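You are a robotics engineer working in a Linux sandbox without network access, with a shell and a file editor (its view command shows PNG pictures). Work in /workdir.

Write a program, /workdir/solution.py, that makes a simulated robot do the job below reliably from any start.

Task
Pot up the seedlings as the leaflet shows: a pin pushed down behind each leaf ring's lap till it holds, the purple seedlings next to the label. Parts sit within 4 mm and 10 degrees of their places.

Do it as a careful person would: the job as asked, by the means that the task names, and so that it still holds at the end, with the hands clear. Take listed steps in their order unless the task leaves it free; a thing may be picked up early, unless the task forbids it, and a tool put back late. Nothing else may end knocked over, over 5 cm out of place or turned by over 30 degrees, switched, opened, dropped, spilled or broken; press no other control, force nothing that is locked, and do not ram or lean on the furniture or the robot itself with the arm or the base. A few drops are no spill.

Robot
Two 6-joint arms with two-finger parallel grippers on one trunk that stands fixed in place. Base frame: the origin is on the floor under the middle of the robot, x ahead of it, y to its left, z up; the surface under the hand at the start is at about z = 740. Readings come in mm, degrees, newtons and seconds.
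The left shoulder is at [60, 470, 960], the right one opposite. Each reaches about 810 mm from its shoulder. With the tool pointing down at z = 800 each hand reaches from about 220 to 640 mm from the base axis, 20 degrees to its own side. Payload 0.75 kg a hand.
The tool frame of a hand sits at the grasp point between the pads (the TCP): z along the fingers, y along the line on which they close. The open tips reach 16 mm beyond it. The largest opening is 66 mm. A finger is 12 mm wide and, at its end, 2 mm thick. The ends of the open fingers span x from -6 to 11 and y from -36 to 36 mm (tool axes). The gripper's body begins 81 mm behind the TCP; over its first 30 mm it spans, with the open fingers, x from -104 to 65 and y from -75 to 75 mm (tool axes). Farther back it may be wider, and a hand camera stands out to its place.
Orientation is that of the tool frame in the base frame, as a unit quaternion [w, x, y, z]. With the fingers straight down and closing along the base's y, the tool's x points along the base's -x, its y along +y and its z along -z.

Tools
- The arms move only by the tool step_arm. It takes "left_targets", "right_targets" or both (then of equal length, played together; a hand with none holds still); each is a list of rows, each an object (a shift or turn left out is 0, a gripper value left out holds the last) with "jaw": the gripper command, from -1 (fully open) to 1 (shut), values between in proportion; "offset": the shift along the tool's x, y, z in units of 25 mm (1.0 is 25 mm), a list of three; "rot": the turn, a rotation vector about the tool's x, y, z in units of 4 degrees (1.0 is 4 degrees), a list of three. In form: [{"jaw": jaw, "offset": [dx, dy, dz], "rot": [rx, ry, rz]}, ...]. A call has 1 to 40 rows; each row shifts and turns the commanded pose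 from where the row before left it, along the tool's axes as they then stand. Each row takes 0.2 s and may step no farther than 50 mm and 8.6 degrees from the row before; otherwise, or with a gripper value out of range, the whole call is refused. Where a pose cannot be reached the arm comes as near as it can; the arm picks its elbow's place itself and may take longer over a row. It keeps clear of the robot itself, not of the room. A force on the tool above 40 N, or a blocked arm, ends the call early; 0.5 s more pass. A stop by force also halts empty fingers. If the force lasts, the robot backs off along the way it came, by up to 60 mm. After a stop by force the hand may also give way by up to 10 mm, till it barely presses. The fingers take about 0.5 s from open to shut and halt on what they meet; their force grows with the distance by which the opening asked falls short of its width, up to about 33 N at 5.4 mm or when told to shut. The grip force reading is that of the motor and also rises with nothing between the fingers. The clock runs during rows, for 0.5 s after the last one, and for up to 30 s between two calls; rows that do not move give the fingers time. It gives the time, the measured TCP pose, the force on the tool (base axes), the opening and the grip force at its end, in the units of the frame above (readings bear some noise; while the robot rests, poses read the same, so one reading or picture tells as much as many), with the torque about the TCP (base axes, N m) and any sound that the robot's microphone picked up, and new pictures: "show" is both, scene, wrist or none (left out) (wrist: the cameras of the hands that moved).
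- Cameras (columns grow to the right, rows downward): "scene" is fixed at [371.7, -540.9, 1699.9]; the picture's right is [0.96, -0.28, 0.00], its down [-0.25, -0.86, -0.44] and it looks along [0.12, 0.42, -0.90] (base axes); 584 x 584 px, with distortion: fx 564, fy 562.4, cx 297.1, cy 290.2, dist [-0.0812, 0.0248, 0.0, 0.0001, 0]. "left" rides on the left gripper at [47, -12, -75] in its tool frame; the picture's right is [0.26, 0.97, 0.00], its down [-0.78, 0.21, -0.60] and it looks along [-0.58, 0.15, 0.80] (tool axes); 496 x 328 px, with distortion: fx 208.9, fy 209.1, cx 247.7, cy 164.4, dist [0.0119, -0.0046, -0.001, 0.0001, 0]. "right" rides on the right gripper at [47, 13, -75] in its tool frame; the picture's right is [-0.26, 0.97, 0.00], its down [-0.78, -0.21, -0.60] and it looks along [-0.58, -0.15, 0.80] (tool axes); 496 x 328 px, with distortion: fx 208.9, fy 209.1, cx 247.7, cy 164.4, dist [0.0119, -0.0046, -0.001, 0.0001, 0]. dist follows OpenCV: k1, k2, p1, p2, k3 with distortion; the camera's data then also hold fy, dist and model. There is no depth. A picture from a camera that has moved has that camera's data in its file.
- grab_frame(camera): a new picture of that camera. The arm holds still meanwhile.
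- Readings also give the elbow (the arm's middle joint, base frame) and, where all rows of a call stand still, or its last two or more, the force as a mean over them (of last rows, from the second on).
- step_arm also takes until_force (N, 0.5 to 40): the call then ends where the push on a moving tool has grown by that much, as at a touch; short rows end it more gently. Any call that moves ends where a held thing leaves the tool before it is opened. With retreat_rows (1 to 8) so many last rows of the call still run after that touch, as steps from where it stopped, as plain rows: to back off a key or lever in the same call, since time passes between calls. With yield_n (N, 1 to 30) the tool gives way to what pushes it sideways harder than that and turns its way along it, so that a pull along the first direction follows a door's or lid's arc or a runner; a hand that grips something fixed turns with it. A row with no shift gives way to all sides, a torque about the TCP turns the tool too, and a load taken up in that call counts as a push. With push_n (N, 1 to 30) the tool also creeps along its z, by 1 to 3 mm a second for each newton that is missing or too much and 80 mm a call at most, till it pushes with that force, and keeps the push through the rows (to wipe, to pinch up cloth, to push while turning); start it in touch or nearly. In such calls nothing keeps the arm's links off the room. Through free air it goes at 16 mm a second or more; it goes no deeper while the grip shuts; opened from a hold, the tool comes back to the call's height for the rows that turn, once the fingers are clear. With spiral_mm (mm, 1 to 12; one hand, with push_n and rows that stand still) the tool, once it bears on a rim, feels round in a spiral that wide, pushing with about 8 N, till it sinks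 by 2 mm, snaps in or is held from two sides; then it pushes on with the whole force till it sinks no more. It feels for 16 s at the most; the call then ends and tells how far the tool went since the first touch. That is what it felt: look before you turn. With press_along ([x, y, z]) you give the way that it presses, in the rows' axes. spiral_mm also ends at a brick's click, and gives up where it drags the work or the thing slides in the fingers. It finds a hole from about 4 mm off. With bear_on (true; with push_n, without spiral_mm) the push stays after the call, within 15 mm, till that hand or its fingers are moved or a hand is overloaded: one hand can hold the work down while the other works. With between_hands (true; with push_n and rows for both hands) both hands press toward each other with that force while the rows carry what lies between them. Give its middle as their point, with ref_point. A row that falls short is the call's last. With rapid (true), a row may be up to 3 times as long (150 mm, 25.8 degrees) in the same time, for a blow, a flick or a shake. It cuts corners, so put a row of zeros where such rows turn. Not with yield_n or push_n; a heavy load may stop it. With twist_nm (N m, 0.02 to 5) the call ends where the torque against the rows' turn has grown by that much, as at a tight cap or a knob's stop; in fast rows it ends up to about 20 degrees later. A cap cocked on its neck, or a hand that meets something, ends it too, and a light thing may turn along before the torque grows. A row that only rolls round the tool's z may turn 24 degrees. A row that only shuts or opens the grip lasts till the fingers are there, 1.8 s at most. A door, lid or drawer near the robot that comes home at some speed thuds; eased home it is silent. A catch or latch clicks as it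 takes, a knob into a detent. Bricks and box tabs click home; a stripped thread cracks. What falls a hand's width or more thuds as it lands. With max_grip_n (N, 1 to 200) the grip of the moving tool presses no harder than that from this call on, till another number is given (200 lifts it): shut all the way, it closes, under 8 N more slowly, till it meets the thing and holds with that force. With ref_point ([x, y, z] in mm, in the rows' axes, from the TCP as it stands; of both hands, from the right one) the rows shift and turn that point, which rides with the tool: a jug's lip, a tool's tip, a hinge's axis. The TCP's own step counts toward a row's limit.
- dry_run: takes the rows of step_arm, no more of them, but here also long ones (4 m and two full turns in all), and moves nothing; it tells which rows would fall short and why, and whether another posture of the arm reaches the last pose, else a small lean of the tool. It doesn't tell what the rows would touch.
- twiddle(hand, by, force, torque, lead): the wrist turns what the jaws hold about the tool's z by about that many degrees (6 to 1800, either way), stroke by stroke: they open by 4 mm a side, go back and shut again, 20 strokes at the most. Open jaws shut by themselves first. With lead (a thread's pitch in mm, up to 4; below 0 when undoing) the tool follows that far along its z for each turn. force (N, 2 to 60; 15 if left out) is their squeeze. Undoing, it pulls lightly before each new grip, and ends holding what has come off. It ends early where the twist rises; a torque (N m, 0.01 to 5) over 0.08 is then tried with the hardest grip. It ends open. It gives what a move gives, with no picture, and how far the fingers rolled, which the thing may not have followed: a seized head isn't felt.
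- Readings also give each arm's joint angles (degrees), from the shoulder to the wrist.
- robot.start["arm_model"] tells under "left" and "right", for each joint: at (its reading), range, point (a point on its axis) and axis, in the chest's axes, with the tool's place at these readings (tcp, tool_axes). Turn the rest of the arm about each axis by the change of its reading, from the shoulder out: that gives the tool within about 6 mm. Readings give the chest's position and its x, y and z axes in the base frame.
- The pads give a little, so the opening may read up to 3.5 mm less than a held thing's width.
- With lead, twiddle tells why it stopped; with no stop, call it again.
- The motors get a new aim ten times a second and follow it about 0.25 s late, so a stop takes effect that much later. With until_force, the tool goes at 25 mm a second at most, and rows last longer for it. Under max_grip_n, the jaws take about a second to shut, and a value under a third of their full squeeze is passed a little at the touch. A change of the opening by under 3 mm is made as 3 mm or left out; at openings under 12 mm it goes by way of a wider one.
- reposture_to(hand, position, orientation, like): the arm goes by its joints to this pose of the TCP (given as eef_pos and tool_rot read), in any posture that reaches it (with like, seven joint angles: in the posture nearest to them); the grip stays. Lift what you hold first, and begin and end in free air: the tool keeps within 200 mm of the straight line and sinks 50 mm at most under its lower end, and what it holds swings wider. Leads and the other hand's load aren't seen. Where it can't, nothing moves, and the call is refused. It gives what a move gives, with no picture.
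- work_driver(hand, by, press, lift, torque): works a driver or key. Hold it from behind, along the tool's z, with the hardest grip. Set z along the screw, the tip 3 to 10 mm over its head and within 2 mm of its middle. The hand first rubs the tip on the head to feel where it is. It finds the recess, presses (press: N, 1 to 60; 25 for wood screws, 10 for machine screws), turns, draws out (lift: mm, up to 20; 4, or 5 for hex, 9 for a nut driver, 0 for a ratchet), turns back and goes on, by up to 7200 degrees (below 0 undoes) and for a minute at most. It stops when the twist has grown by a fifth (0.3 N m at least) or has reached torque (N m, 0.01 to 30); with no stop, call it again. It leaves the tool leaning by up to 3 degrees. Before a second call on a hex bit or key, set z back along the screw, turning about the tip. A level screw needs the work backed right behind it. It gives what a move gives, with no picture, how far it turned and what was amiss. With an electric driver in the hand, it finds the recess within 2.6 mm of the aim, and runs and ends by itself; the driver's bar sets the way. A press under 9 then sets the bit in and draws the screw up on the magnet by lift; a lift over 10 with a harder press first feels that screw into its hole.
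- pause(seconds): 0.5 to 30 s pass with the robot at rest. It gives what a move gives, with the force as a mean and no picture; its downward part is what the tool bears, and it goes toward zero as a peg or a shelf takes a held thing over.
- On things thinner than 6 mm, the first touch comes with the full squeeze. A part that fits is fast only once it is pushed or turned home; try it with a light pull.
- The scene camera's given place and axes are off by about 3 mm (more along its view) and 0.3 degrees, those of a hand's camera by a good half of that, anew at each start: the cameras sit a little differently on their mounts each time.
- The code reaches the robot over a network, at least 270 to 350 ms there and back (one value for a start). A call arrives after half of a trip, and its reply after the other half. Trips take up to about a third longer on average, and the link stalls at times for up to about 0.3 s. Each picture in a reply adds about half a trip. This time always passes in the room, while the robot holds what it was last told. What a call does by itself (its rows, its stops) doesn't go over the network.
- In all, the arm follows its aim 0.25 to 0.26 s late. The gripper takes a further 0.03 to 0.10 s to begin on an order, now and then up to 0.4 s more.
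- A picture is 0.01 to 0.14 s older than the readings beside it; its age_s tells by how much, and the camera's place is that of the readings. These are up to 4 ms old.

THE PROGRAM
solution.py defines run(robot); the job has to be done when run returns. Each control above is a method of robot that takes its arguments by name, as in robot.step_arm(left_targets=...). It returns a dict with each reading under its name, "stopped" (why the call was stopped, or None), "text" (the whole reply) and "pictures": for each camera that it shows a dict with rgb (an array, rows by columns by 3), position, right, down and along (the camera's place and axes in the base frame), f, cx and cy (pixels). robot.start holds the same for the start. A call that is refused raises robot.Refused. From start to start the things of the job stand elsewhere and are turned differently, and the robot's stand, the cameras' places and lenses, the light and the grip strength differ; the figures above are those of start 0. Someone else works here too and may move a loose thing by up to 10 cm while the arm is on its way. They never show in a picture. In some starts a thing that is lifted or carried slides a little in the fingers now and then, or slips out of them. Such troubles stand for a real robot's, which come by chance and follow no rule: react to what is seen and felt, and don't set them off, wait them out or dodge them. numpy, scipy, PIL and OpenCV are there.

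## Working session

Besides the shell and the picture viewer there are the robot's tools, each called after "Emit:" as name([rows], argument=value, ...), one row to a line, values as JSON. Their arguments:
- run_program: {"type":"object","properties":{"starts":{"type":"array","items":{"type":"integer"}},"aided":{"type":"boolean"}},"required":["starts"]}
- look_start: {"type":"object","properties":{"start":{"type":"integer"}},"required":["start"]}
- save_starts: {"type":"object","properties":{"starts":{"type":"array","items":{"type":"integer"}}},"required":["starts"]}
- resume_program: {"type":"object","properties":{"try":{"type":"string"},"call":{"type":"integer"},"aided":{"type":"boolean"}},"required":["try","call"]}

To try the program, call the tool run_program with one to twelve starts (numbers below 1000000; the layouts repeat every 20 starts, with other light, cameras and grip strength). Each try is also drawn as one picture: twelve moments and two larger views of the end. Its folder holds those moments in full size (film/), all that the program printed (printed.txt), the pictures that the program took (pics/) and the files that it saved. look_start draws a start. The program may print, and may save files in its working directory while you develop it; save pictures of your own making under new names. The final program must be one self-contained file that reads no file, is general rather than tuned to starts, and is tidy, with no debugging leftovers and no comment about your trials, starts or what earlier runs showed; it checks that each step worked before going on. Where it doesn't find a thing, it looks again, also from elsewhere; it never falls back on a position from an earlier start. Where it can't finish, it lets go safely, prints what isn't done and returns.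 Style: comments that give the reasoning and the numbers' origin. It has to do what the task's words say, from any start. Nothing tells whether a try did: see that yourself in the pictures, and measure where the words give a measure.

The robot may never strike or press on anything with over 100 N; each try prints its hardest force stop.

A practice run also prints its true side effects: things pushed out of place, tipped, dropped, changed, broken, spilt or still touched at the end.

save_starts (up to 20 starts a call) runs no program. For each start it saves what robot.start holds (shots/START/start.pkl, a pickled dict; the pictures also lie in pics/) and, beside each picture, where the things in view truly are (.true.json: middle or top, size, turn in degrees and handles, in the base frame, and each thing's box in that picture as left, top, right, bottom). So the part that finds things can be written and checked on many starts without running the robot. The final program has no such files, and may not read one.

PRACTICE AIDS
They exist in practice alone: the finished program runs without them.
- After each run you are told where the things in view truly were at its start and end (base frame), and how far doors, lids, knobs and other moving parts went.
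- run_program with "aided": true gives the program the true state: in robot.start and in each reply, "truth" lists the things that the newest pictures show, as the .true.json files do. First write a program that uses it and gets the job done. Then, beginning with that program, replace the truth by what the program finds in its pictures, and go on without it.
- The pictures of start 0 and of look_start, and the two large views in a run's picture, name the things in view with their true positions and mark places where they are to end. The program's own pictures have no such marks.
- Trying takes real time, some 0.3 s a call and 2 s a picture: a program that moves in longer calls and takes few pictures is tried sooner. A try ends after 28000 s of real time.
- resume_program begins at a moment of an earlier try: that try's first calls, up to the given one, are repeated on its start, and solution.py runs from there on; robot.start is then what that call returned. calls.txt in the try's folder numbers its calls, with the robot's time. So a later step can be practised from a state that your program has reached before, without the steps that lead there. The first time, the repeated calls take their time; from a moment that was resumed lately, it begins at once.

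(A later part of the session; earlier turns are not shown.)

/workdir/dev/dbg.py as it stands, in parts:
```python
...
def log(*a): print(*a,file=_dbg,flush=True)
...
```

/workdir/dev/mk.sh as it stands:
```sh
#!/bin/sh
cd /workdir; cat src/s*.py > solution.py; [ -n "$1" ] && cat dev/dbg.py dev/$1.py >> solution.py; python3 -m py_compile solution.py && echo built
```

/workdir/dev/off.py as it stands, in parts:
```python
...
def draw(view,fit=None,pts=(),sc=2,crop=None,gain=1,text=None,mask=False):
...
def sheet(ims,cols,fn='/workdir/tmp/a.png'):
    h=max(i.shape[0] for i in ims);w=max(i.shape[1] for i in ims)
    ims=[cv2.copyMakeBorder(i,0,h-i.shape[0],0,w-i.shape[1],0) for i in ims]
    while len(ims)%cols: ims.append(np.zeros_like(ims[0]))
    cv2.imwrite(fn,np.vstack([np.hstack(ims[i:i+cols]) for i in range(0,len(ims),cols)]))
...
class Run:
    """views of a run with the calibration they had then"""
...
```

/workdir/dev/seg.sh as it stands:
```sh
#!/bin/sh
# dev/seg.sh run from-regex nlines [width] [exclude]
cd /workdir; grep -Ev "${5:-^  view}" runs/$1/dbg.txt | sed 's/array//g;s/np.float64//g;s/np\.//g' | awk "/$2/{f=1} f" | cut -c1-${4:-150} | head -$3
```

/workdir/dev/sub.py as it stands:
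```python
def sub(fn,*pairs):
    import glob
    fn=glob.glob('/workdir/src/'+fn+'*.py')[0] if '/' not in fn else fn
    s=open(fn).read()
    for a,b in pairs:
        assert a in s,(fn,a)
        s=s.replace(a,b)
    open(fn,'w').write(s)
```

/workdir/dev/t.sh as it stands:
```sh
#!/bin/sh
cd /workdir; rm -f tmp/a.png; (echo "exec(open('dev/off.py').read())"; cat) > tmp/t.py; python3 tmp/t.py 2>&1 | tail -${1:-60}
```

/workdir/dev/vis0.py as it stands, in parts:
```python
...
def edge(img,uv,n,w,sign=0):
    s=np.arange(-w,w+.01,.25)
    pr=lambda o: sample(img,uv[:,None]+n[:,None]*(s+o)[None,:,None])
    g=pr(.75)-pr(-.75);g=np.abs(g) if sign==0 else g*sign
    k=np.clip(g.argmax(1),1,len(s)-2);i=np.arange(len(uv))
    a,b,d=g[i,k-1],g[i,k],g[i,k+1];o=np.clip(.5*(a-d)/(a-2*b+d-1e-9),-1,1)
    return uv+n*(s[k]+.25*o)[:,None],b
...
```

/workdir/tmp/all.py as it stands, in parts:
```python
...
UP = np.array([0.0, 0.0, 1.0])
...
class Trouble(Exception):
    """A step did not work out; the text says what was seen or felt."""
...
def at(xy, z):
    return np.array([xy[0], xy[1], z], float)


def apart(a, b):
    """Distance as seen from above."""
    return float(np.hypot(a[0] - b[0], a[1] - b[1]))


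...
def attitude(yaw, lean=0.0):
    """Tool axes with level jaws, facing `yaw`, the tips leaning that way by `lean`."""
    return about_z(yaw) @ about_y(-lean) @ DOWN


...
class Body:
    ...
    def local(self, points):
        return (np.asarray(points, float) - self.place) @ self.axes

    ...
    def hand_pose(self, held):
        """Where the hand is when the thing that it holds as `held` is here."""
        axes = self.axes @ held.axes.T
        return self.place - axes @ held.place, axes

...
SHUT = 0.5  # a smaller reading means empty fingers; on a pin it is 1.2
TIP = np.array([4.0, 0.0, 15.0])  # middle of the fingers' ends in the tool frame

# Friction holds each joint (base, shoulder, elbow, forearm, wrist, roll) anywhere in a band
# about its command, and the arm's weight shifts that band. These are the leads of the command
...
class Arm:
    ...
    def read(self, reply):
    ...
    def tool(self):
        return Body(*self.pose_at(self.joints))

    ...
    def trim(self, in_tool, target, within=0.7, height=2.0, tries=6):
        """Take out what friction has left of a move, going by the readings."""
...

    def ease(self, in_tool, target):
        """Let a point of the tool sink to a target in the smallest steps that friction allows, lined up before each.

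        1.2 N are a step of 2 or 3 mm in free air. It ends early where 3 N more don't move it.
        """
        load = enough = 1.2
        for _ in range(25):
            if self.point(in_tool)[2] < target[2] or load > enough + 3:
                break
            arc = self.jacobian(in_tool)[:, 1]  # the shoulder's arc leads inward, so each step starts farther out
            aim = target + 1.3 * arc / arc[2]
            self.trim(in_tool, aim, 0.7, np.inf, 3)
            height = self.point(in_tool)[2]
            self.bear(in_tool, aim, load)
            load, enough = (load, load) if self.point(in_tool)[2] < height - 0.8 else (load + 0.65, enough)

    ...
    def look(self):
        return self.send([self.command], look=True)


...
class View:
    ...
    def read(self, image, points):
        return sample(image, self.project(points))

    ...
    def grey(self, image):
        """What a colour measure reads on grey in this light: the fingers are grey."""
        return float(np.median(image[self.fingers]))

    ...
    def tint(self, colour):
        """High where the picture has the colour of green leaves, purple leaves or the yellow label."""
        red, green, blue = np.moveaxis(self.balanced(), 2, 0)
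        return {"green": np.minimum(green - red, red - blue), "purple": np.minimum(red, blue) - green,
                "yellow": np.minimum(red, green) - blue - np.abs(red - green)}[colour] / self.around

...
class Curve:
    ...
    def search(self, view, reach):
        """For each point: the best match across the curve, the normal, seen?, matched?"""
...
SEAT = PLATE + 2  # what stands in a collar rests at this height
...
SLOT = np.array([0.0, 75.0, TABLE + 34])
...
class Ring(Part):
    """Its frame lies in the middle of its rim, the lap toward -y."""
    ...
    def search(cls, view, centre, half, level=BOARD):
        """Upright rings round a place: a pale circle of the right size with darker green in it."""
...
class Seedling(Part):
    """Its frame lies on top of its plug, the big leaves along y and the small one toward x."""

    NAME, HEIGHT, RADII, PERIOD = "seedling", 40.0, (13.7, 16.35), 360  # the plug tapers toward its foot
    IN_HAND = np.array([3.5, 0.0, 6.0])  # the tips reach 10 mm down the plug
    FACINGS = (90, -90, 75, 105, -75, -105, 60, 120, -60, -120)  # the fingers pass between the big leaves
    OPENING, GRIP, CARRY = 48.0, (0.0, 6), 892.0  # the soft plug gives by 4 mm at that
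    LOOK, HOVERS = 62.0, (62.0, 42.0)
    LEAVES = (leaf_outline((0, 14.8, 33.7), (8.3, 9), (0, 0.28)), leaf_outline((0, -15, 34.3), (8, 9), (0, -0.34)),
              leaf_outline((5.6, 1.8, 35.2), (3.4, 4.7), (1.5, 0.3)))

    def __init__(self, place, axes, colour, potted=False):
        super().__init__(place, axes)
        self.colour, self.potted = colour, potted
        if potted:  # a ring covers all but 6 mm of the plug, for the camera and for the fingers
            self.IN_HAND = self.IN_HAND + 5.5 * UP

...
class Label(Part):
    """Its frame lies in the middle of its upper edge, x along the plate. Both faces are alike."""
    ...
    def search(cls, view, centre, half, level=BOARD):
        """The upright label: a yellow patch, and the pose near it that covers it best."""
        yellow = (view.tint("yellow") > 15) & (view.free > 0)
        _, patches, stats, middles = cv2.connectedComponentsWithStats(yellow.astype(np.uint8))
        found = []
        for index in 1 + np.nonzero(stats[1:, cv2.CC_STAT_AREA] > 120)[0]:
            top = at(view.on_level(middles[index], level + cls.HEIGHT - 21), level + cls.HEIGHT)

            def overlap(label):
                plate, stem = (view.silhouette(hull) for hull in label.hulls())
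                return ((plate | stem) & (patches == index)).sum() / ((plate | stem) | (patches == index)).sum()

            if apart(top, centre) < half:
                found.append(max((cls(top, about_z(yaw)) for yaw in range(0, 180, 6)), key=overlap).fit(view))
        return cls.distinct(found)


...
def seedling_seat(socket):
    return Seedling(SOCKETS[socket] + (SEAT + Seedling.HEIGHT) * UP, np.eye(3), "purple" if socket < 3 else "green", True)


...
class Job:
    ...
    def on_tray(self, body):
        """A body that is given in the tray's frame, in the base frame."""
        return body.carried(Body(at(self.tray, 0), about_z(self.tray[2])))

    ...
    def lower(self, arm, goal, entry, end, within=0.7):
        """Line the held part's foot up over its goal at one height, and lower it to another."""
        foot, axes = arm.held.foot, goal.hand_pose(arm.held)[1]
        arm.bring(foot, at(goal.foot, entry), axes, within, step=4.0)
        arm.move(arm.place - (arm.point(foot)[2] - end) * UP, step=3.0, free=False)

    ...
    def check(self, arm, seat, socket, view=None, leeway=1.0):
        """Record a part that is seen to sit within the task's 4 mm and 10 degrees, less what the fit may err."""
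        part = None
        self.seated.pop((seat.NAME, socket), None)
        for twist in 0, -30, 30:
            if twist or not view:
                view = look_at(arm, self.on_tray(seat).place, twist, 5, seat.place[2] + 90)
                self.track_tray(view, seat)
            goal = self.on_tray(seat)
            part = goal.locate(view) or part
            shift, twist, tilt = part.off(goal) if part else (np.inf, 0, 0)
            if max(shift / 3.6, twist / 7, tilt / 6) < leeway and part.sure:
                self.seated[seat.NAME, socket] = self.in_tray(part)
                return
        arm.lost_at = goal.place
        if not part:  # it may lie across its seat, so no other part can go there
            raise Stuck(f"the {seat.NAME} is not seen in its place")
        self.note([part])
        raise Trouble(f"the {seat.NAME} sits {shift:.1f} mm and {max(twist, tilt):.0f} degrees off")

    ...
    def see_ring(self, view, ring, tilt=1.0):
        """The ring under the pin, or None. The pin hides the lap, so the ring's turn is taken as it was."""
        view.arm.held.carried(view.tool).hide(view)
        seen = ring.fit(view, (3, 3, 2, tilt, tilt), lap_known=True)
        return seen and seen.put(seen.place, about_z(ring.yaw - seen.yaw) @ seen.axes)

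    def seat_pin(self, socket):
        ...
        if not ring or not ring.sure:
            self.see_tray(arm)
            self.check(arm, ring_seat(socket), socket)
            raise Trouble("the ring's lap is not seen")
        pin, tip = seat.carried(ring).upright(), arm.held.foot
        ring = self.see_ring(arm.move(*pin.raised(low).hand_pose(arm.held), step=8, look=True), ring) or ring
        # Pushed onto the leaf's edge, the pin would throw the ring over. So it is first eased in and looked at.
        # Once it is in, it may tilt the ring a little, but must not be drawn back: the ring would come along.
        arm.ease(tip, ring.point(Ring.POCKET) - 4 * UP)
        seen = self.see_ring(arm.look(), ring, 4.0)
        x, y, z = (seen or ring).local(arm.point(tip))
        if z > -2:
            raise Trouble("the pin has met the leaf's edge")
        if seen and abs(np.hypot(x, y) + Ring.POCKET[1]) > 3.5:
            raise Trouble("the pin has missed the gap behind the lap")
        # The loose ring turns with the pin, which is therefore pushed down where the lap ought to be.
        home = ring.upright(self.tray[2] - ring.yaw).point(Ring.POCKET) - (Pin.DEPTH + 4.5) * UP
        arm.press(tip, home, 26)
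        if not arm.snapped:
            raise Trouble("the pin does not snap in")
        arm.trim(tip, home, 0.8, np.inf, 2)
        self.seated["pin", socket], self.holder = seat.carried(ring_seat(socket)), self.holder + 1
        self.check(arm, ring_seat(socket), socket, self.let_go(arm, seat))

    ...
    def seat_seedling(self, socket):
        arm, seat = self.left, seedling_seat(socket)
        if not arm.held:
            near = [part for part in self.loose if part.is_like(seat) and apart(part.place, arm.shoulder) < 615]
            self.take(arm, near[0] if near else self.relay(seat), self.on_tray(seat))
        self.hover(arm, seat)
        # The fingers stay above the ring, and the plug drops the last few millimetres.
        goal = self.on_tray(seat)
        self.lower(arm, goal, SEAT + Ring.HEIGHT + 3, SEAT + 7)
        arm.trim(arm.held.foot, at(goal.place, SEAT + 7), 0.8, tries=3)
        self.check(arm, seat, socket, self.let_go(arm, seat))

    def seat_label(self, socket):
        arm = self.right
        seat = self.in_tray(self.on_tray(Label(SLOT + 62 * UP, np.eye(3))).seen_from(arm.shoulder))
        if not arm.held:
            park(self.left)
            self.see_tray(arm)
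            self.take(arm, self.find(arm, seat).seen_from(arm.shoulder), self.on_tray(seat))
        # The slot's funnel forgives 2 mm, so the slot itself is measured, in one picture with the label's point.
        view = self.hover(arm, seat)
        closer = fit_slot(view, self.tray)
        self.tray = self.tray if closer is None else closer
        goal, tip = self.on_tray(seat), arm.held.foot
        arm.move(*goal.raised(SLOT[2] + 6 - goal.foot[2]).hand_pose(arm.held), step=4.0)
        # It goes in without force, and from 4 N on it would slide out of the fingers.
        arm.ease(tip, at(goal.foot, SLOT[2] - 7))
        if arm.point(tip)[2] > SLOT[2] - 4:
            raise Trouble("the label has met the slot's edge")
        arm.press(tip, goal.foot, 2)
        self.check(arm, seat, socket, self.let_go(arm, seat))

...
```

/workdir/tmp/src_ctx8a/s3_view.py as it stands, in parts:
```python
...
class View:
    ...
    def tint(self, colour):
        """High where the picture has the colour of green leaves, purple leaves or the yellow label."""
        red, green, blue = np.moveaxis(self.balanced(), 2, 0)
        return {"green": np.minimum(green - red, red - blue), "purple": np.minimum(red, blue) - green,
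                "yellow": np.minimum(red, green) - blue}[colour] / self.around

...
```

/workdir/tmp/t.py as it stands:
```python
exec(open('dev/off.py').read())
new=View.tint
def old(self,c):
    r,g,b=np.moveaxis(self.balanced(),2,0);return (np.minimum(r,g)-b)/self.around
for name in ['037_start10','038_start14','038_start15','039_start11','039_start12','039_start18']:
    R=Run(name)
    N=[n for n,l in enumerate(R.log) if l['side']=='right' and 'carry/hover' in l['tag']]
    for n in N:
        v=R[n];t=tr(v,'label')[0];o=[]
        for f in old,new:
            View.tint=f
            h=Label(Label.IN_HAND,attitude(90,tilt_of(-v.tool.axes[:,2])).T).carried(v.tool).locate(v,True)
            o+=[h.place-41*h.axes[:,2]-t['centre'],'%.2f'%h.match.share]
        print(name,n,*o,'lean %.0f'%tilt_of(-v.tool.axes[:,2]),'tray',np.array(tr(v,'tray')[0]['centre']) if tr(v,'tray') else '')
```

```bash
cd /workdir && cat > tmp/ed.py <<'E'
exec(open('dev/sub.py').read())
sub('s3',
('''"yellow": np.minimum(red, green) - blue - np.abs(red - green)}[colour]''','''"yellow": np.minimum(red, green) - blue}[colour]'''))
sub('s7',
('''        yellow = (view.tint("yellow") > 15) & (view.free > 0)
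''','''        # Unlike wood and leaves, it has as much red as green, also where it is overexposed.
        yellow = (view.tint("yellow") - np.abs(view.greenness - view.grey(view.greenness)) > 15) & (view.free > 0)
'''),
('''np.array([3.5, 0.0, 6.0])  # the tips reach 10 mm down the plug''','''np.array([3.5, 0.0, 7.5])  # the tips reach 9 mm down the plug'''),
('self.IN_HAND + 5.5 * UP','self.IN_HAND + 4 * UP'))
sub('s2',
('''    def ease(self, in_tool, target):
        """Let a point of the tool sink to a target in the smallest steps that friction allows, lined up before each.

        1.2 N are a step of 2 or 3 mm in free air. It ends early where 3 N more don't move it.
        """
        load = enough = 1.2
        for _ in range(25):
            if self.point(in_tool)[2] < target[2] or load > enough + 3:
                break
''','''    def ease(self, in_tool, mouth, depth):
        """Let a point of the tool sink into a hole in the smallest steps that friction allows, lined up before each.

        1.2 N are a step of 2 or 3 mm in free air. It ends early where 3 N more don't move the
        point, or half of that at the hole's mouth, where it may stand on an edge.
        """
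        target, load, enough = mouth - depth * UP, 1.2, 1.2
        for _ in range(25):
            above = self.point(in_tool)[2] - mouth[2]
            if above < -depth or load > enough + (1.5 if -2 < above < 3.5 else 3):
                break
'''),
('''TIP = np.array([4.0, 0.0, 15.0])  # middle of the fingers' ends in the tool frame
''','''TIP = np.array([4.0, 0.0, 15.0])  # middle of the fingers' ends in the tool frame
TIP_CORNERS = np.array([[-6.0, 0.0, 16.0], [11.0, 0.0, 16.0]])  # as the robot's description gives them
'''))
sub('s9',
('''        arm.ease(tip, ring.point(Ring.POCKET) - 4 * UP)
        seen = self.see_ring(arm.look(), ring, 4.0)
        x, y, z = (seen or ring).local(arm.point(tip))
        if z > -2:
            raise Trouble("the pin has met the leaf's edge")
        if seen and abs(np.hypot(x, y) + Ring.POCKET[1]) > 3.5:
            raise Trouble("the pin has missed the gap behind the lap")
''','''        arm.ease(tip, ring.point(Ring.POCKET), 4)
        seen = self.see_ring(arm.look(), ring, 4.0)
        point = seen and seen.local(arm.point(tip))
        if not seen or point[2] > -2 or abs(np.hypot(*point[:2]) + Ring.POCKET[1]) > 3.5:
            raise Trouble("the pin has missed the gap behind the lap")
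'''),
('arm.ease(tip, at(goal.foot, SLOT[2] - 7))','arm.ease(tip, at(goal.foot, SLOT[2]), 7)'),
('''        # The fingers stay above the ring, and the plug drops the last few millimetres.
        goal = self.on_tray(seat)
        self.lower(arm, goal, SEAT + Ring.HEIGHT + 3, SEAT + 7)
        arm.trim(arm.held.foot, at(goal.place, SEAT + 7), 0.8, tries=3)
''','''        # Opening inside the ring, a finger would hook it. So the fingers stay 3 mm above it, and the plug drops the rest.
        goal, foot, rim = self.on_tray(seat), arm.held.foot, SEAT + Ring.HEIGHT
        end = rim + 3 + max((foot - TIP_CORNERS) @ goal.hand_pose(arm.held)[1][2])
        self.lower(arm, goal, rim + 3, end)
        arm.trim(foot, at(goal.place, end), 0.8, 1.5, 4)
'''),
('max(shift / 3.6, twist / 7, tilt / 6)','max(shift / 4, twist / 7, tilt / 6)'))
E
python3 tmp/ed.py; dev/seg.sh 039_start18 '## ring 3' 26 170 | sed 's/array//g';  dev/seg.sh 039_start13 '## ring 2' 16 170 'view'| sed 's/array//g'; grep -h "^check ('ring" runs/039_*/dbg.txt | sed 's/array//g' | awk -F'[][]' '{print $3}' | cut -c3-14 | tr '\n' ' '
```

```text
## ring 3 t=286
find ('ring', None, (([494.1, 491.3, 784.8]), -0.0, 1.6), 1)
 trim [ 1.38 -0.67  1.59] -> [0.69 0.59 1.33] 3.4s
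 STOP left stopped in row 5 (left hand): the held thing left the tool; the commanded pose is now the  [498.62 492.75 780.12] 35.8 2.3
take ('ring', 'at', (([493.9, 492.4, 781.5]), -117.8, 0.0), 'true', ([494.0, 494.0, 765.0], -115.0, 0), 'lean 0', 'w', 30.4)
carry TROUBLE the ring is no longer in the hand
FAILED ring 3 the ring is no longer in the hand
## ring 3 t=332
find ('ring', None, (([497.8, 497.6, 783.9]), -115.8, 1.2), 1)
 trim [-1.14 -0.64 -1.14] -> [-0.05 -0.55 -1.16] 1.7s
take ('ring', 'at', (([498.2, 496.7, 781.3]), -115.7, 0.0), 'true', ([499.0, 498.0, 765.0], -115.0, 0), 'lean 0', 'w', 35.1)
carry (([ 3.4, -0. ,  1.3]), ([ 0.3,  0.2, -0.4]), 'sh 0.96', 'w', 35.1)
track_tray (3.1, ([ 386.1,   68.9, -178.2]))
carry (([ 3.4, -0. ,  1.1]), ([-0.1,  0.2, -0.3]), 'sh 0.96', 'w', 35.1)
track_tray (0.4, ([ 385.8,   69.1, -178.2]))
 trim [-0.25  0.21  0.53] -> [-0.25  0.21  0.53] 0.0s
 trim [-0.25  0.21 -6.47] -> [ 0.36 -0.38 -0.07] 3.8s
check ('ring', 3, (([ 69. , -44.1, 789.6]), 0.5, 0.5), 'true', ([317.0, 116.0, 771.0], -177.0, 0), 'tray', [([389.0, 73.0, 757.0], -177.0)])
## ring 4 t=370
find ('ring', None, (([328.3, 393.1, 785.6]), -123.3, 1.3), 2)
 trim [-0.09  0.5  -0.07] -> [-0.09  0.5  -0.07] 0.0s
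take ('ring', 'at', (([328.7, 391. , 783.3]), -122.8, 0.0), 'true', ([329.0, 394.0, 765.0], -122.0, 0), 'lean 0', 'w', 35.0)
carry (([3. , 0. , 0.5]), ([ 0.3, -0. , -1. ]), 'sh 0.95', 'w', 35.0)
track_tray (1.9, ([ 386.2,   70.5, -178.4]))
carry (([3. , 0. , 0.5]), ([-0.1, -0.1, -0.1]), 'sh 0.96', 'w', 35.0)
track_tray (0.7, ([ 386.2,   70.1, -178.3]))
## ring 2 t=266
find ('ring', None, (([384.6, 283.8, 784.5]), -134.6, 1.4), 4)
 trim [-1.99 -0.15 -2.06] -> [ 0.47  0.97 -0.26] 1.7s
 STOP left stopped in row 5 (left hand): the held thing left the tool; the commanded pose is now the  [389.75 280.61 785.04] 34.8 0.4
take ('ring', 'at', (([384.9, 281.7, 783.2]), -134.6, 0.0), 'true', ([381.0, 286.0, 765.0], -132.0, 0), 'lean 16', 'w', 35.1)
carry (([4.3, 0.1, 0.5]), ([ 0.1, -0. , -2.1]), 'sh 0.89', 'w', 35.1)
track_tray (2.1, ([ 428.5,   56.9, -179.4]))
carry (([4.4, 0.1, 0.2]), ([ 0.5,  0.5, -0.7]), 'sh 0.95', 'w', 35.1)
track_tray (0.4, ([ 428.6,   56.9, -179.5]))
 trim [-0.48  2.18 -0.56] -> [ 0.14 -0.45 -2.75] 9.8s
 trim [ 0.14 -0.45 -9.75] -> [0.48 0.36 1.2 ] 3.8s
track_tray (0.8, ([ 428.6,   57.1, -179.3]))
track_tray (1.5, ([ 427.9,   56.3, -179.1]))
check TROUBLE the ring sits 1.5 mm and 8 degrees off
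FAILED ring 2 the ring sits 1.5 mm and 8 degrees off
## ring 2 t=321
 -0.8, 0.6),  -1.0, 0.7),  1.2, 0.8),   -0.5, 0.8),  0.8, 0.8),   -0.4, 0.9),  -1.7, 0.4),  -1.7, 0.4),  0.6, 0.3),   -6.0, 0.3),  3.1, 0.7),   -2.6, 0.5),  -0.8, 0.4),  -0.2, 0.7),  -2.3, 0.6),  -0.4, 0.6),  -5.8, 0.5),  -2.8, 0.7),  -3.2, 0.5),  -5.3, 0.5),  -1.6, 0.2),  -2.6, 0.4),  -0.7, 0.5),  -0.6, 0.6),  0.0, 0.8),   -1.4, 0.7),  -0.0, 0.7),  -0.9, 0.6),  -1.3, 1.0),  -2.0, 1.2),  0.6, 1.2),   -3.8, 0.4),  -5.4, 0.6),  -1.7, 0.5),  -3.7, 0.5),  -0.9, 0.6),  -0.4, 0.9),  0.2, 0.3),   -0.1, 0.6),  -0.5, 0.8),  1.6, 0.8),   -0.2, 0.7),  -5.8, 0.6),  -1.8, 0.5),  -6.4, 0.4),  -1.1, 0.4),  -2.9, 0.5),  -1.1, 0.4),  -1.6, 0.7),  0.3, 0.8),   -0.2, 0.6),  0.6, 0.5),   0.2, 0.5),   -1.4, 0.7),  -2.2, 0.3),  -4.5, 0.5),  0.1, 0.3),   -0.1, 0.5),  1.2, 0.6),   -1.1, 0.4),  0.8, 0.7),   -0.4, 0.5),  0.5, 0.5),   -0.5, 0.6),  -0.9, 0.7),  -0.4, 0.2),  -0.2, 0.4),  -2.8, 0.1),  -1.4, 0.3),  -4.9, 0.5),  -2.4, 0.7), 
```

```bash
cd /workdir && awk '{for(i=1;i<=NF;i++) if($i ~ /^[0-9.]+$/ && $i>296 && $i<322 && $i ~ /\./){print; break}}' runs/039_start18/calls.txt | cut -c1-260 | head -14; head -3 runs/039_start18/calls.txt | cut -c1-200; grep -n "## ring 3" -A12 runs/039_start18/dbg.txt | grep view | head -8; grep -h -A1 "STOP" runs/03[789]*/dbg.txt | grep -A1 STOP | sed 's/array//g; s/(left hand): the held thing left the tool; the commanded pose is now the//' | awk '/STOP/{s=$0} /^take/{print s, "=>", $NF}' | cut -c20-100 | sort -k9 | awk '{print $2,$(NF-3),$(NF-2),$NF}' | tr '\n' ';'
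```

```text
80 297.2 s step_arm
81 305.1 s step_arm
82 307.3 s step_arm
83 309.4 s step_arm
84 311.1 s step_arm
85 312.8 s step_arm
86 316.5 s step_arm
87 318.5 s step_arm
88 321.1 s step_arm
1 1.9 s reposture_to
2 4.0 s reposture_to
3 9.5 s step_arm
80-  view 37 _follow/take/seat_ring t=297
81-  view 38 _follow/take/seat_ring t=305
85-  view 39 _follow/carry/hover t=328
86-  view 40 _follow/carry/hover t=330
87-  view 41 _follow/carry/hover t=332
91-  view 42 _follow/look_at/find t=338
93-  view 43 _follow/take/seat_ring t=341
96-  view 44 _follow/carry/hover t=358
row 35.1 0.0 35.1);row 34.8 1.3 34.8);row 35.3 1.7 35.0);row 35.2 1.8 35.0);row 30.5 15.4 34.7);row 35.0 2.0 35.0);row 35.0 2.1 35.0);row 35.1 2.1 35.1);row 35.2 2.3 35.0);row 35.8 2.3 30.4);row 34.3 1.9 34.5);row 34.6 1.8 34.6);row 34.6 0.8 34.6);row 34.8 1.3 34.6);row 34.6 2.1 34.6);row 34.6 1.2 34.6);row 35.0 2.5 34.7);row 35.0 1.7 34.7);row 35.0 2.0 34.7);row 35.0 0.8 34.7);row 34.7 1.5 34.7);row 34.7 1.1 34.7);row 34.8 1.5 34.8);row 34.8 1.1 34.8);row 35.1 2.6 34.8);row 35.1 2.6 34.8);row 35.1 2.3 34.8);row 35.0 2.2 34.8);row 34.8 1.1 34.8);row 34.8 0.7 34.8);row 35.0 1.8 34.8);row 34.8 1.7 34.8);row 34.8 1.3 34.8);row 34.8 2.2 34.8);row 34.8 1.2 34.8);row 34.8 2.1 34.8);row 34.8 0.8 34.8);row 34.8 1.7 34.8);row 34.8 1.9 34.8);row 34.8 1.5 34.8);row 34.8 1.1 34.8);row 34.8 1.7 34.8);row 34.8 1.6 34.8);row 35.1 1.6 34.9);row 35.1 2.1 34.9);row 34.9 1.5 34.9);row 35.1 2.0 34.9);row 35.1 1.4 34.9);row 34.9 1.4 34.9);row 34.4 0.1 34.9);row 34.8 0.4 35.0);row 35.3 2.2 35.0);row 35.0 1.5 35.0);row 35.0 1.5 35.0);row 35.0 2.0 35.0);row 35.0 2.0 35.0);row 35.0 1.4 35.0);row 35.1 1.9 35.0);row 35.0 1.7 35.0);row 35.3 1.5 35.0);row 35.0 1.5 35.0);row 35.1 1.3 35.0);row 35.0 1.3 35.0);row 35.0 1.1 35.0);row 35.0 1.2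 35.0);row 35.2 1.2 35.0);row 35.0 1.4 35.0);row 35.1 2.4 35.0);row 35.0 1.3 35.0);row 35.4 1.7 35.0);row 35.1 2.2 35.1);row 35.1 1.9 35.1);row 35.1 1.7 35.1);row 35.1 1.8 35.1);row 35.1 2.1 35.1);row 35.1 1.9 35.1);row 35.1 1.6 35.1);row 34.8 0.4 35.1);row 34.8 1.4 35.1);row 35.4 1.5 35.1);row 34.8 0.9 35.1);row 34.7 0.1 35.2);row 34.8 0.1 36.4);
```

```bash
cd /workdir && grep -B3 -A4 " 30.5 15.4" runs/03[789]*/dbg.txt | sed 's/array//g' | cut -c1-220; dev/t.sh <<'E'
R=Run('039_start18');ims=[]
for n in (38,39,41,43):
    v=R[n];print(n,[(t['name'][:6],t['centre'],t['yaw'],t['tilt']) for t in v.log['reply']['truth'] if apart(t['centre'],v.tool.place)<50],v.tool.place,v.width,v.log['reply']['left_grip_force'])
    ims.append(draw(v,None,sc=1.6,crop=(90,0,400,280),gain=1.1,text=f'{n}'))
print(R.log[39]['reply']['text'][:900])
sheet(ims,4)
E
```

```text
runs/037_start9/dbg.txt-find ('ring', None, (([321.4, 407.2, 784.9]), -129.0, 1.3), 2)
runs/037_start9/dbg.txt-  view 43 _follow/take/seat_ring t=323
runs/037_start9/dbg.txt- trim [-0.49 -0.46 -0.12] -> [-0.49 -0.46 -0.12] 0.0s
runs/037_start9/dbg.txt: STOP left stopped in row 4 (left hand): the held thing left the tool; the commanded pose is now the  [326.84 406.01 783.2 ] 30.5 15.4
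runs/037_start9/dbg.txt-take ('ring', 'at', (([323.2, 406.2, 783. ]), -128.9, 0.0), 'true', ([323.0, 405.0, 765.0], -127.0, 0), 'lean 0', 'w', 34.7)
runs/037_start9/dbg.txt-  view 44 _follow/carry/hover t=341
runs/037_start9/dbg.txt-carry (([4.8, 0.1, 0.7]), ([ 0.3,  0.5, -1.7]), 'sh 0.97', 'w', 34.7)
runs/037_start9/dbg.txt-track_tray (1.8, ([ 379.9,   65.3, -178.8]))
38 [('rolled', [494.0, 494.0, 765.0], -117.0, 0)] [497.73 491.17 827.55] 58.0 0.1
39 [] [316.97 108.79 825.7 ] 34.8 0.1
41 [] [329.04 115.84 848.33] 34.8 0.0
43 [('rolled', [499.0, 499.0, 765.0], -115.0, 0)] [502.24 498.64 830.59] 57.8 0.2
time: 327.6
left_eef_pos: [317.4, 108.0, 828.5]
left_tool_rot: [0.006, 0.426, 0.905, -0.012]
left_force: [-1.0, 1.9, -2.0]
left_torque: [-0.06, -0.13, -0.07]
left_width: 34.8
left_grip_force: 0.1
left_joint angles: [54.2, 27.7, 0.0, 96.7, 1.1, 54.3, 3.1]
left_elbow: [172.1, 314.1, 1198.1]
right_eef_pos: [305.7, -469.2, 968.8]
right_tool_rot: [-0.004, -0.023, 1.0, -0.001]
right_force: [-1.2, 0.2, 0.3]
right_torque: [0.0, 0.09, -0.05]
right_width: 66.0
right_grip_force: 0.0
right_joint angles: [0.2, -18.2, 0.0, 126.6, -0.1, 72.1, -2.3]
right_elbow: [23.1, -470.1, 1264.0]
left joints allow a turn about the tool's z of: [170.0, -170.0]
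chest position: [-0.0, 0.0, 960.0]
chest axes: [[1.0, 0.0, 0.0], [0.0, 1.0, 0.0], [0.0, 0.0, 1.0]]
```

View /workdir/tmp/a.png

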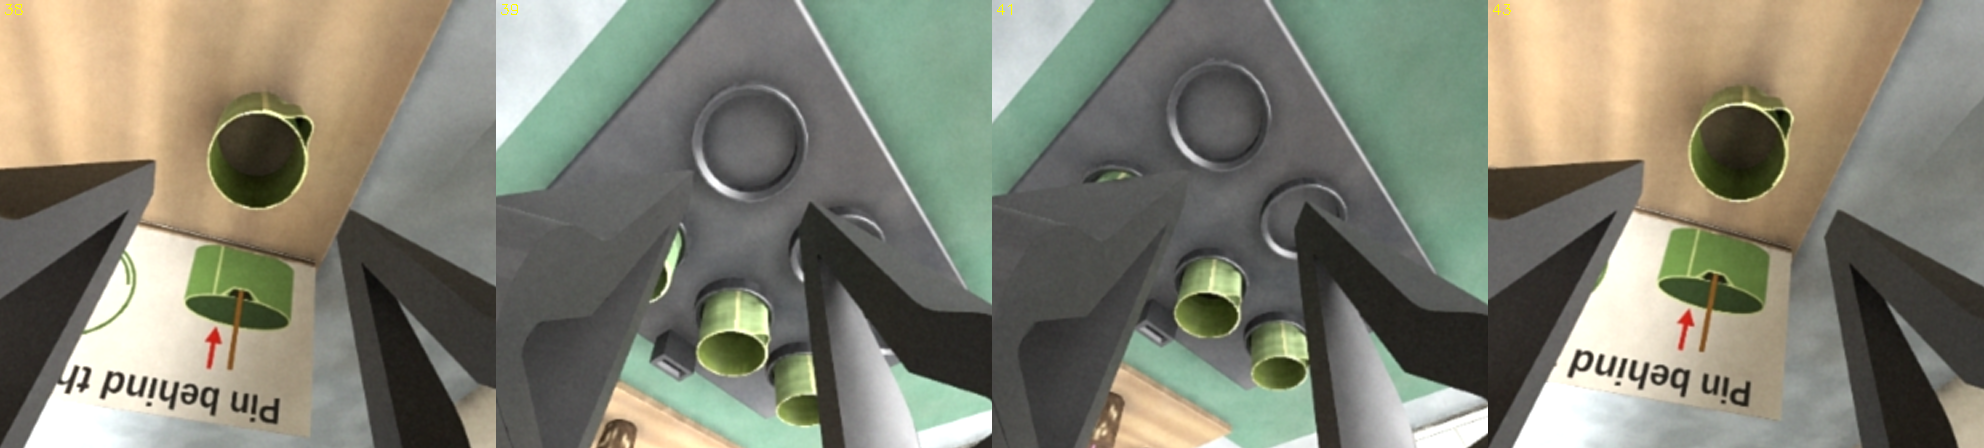

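```bash
cd /workdir && dev/mk.sh e20; dev/t.sh 5 <<'E'
R=Run('039_start17');print([bool(Label.search(R[n],R[n].tool.place,400)) for n in range(132,138)])
held=Seedling(np.array([2,.2,3.2]),np.eye(3),'green')
for lean in 0,16:
    h=Seedling(Seedling.IN_HAND,attitude(90,lean).T,'green');goal=seedling_seat(0)
    print(SEAT+Ring.HEIGHT+3+max((h.foot-TIP_CORNERS)@goal.hand_pose(h)[1][2])-SEAT)
E
```

```text
built
[True, True, True, True, False, False]
5.5
7.238004584103237
```

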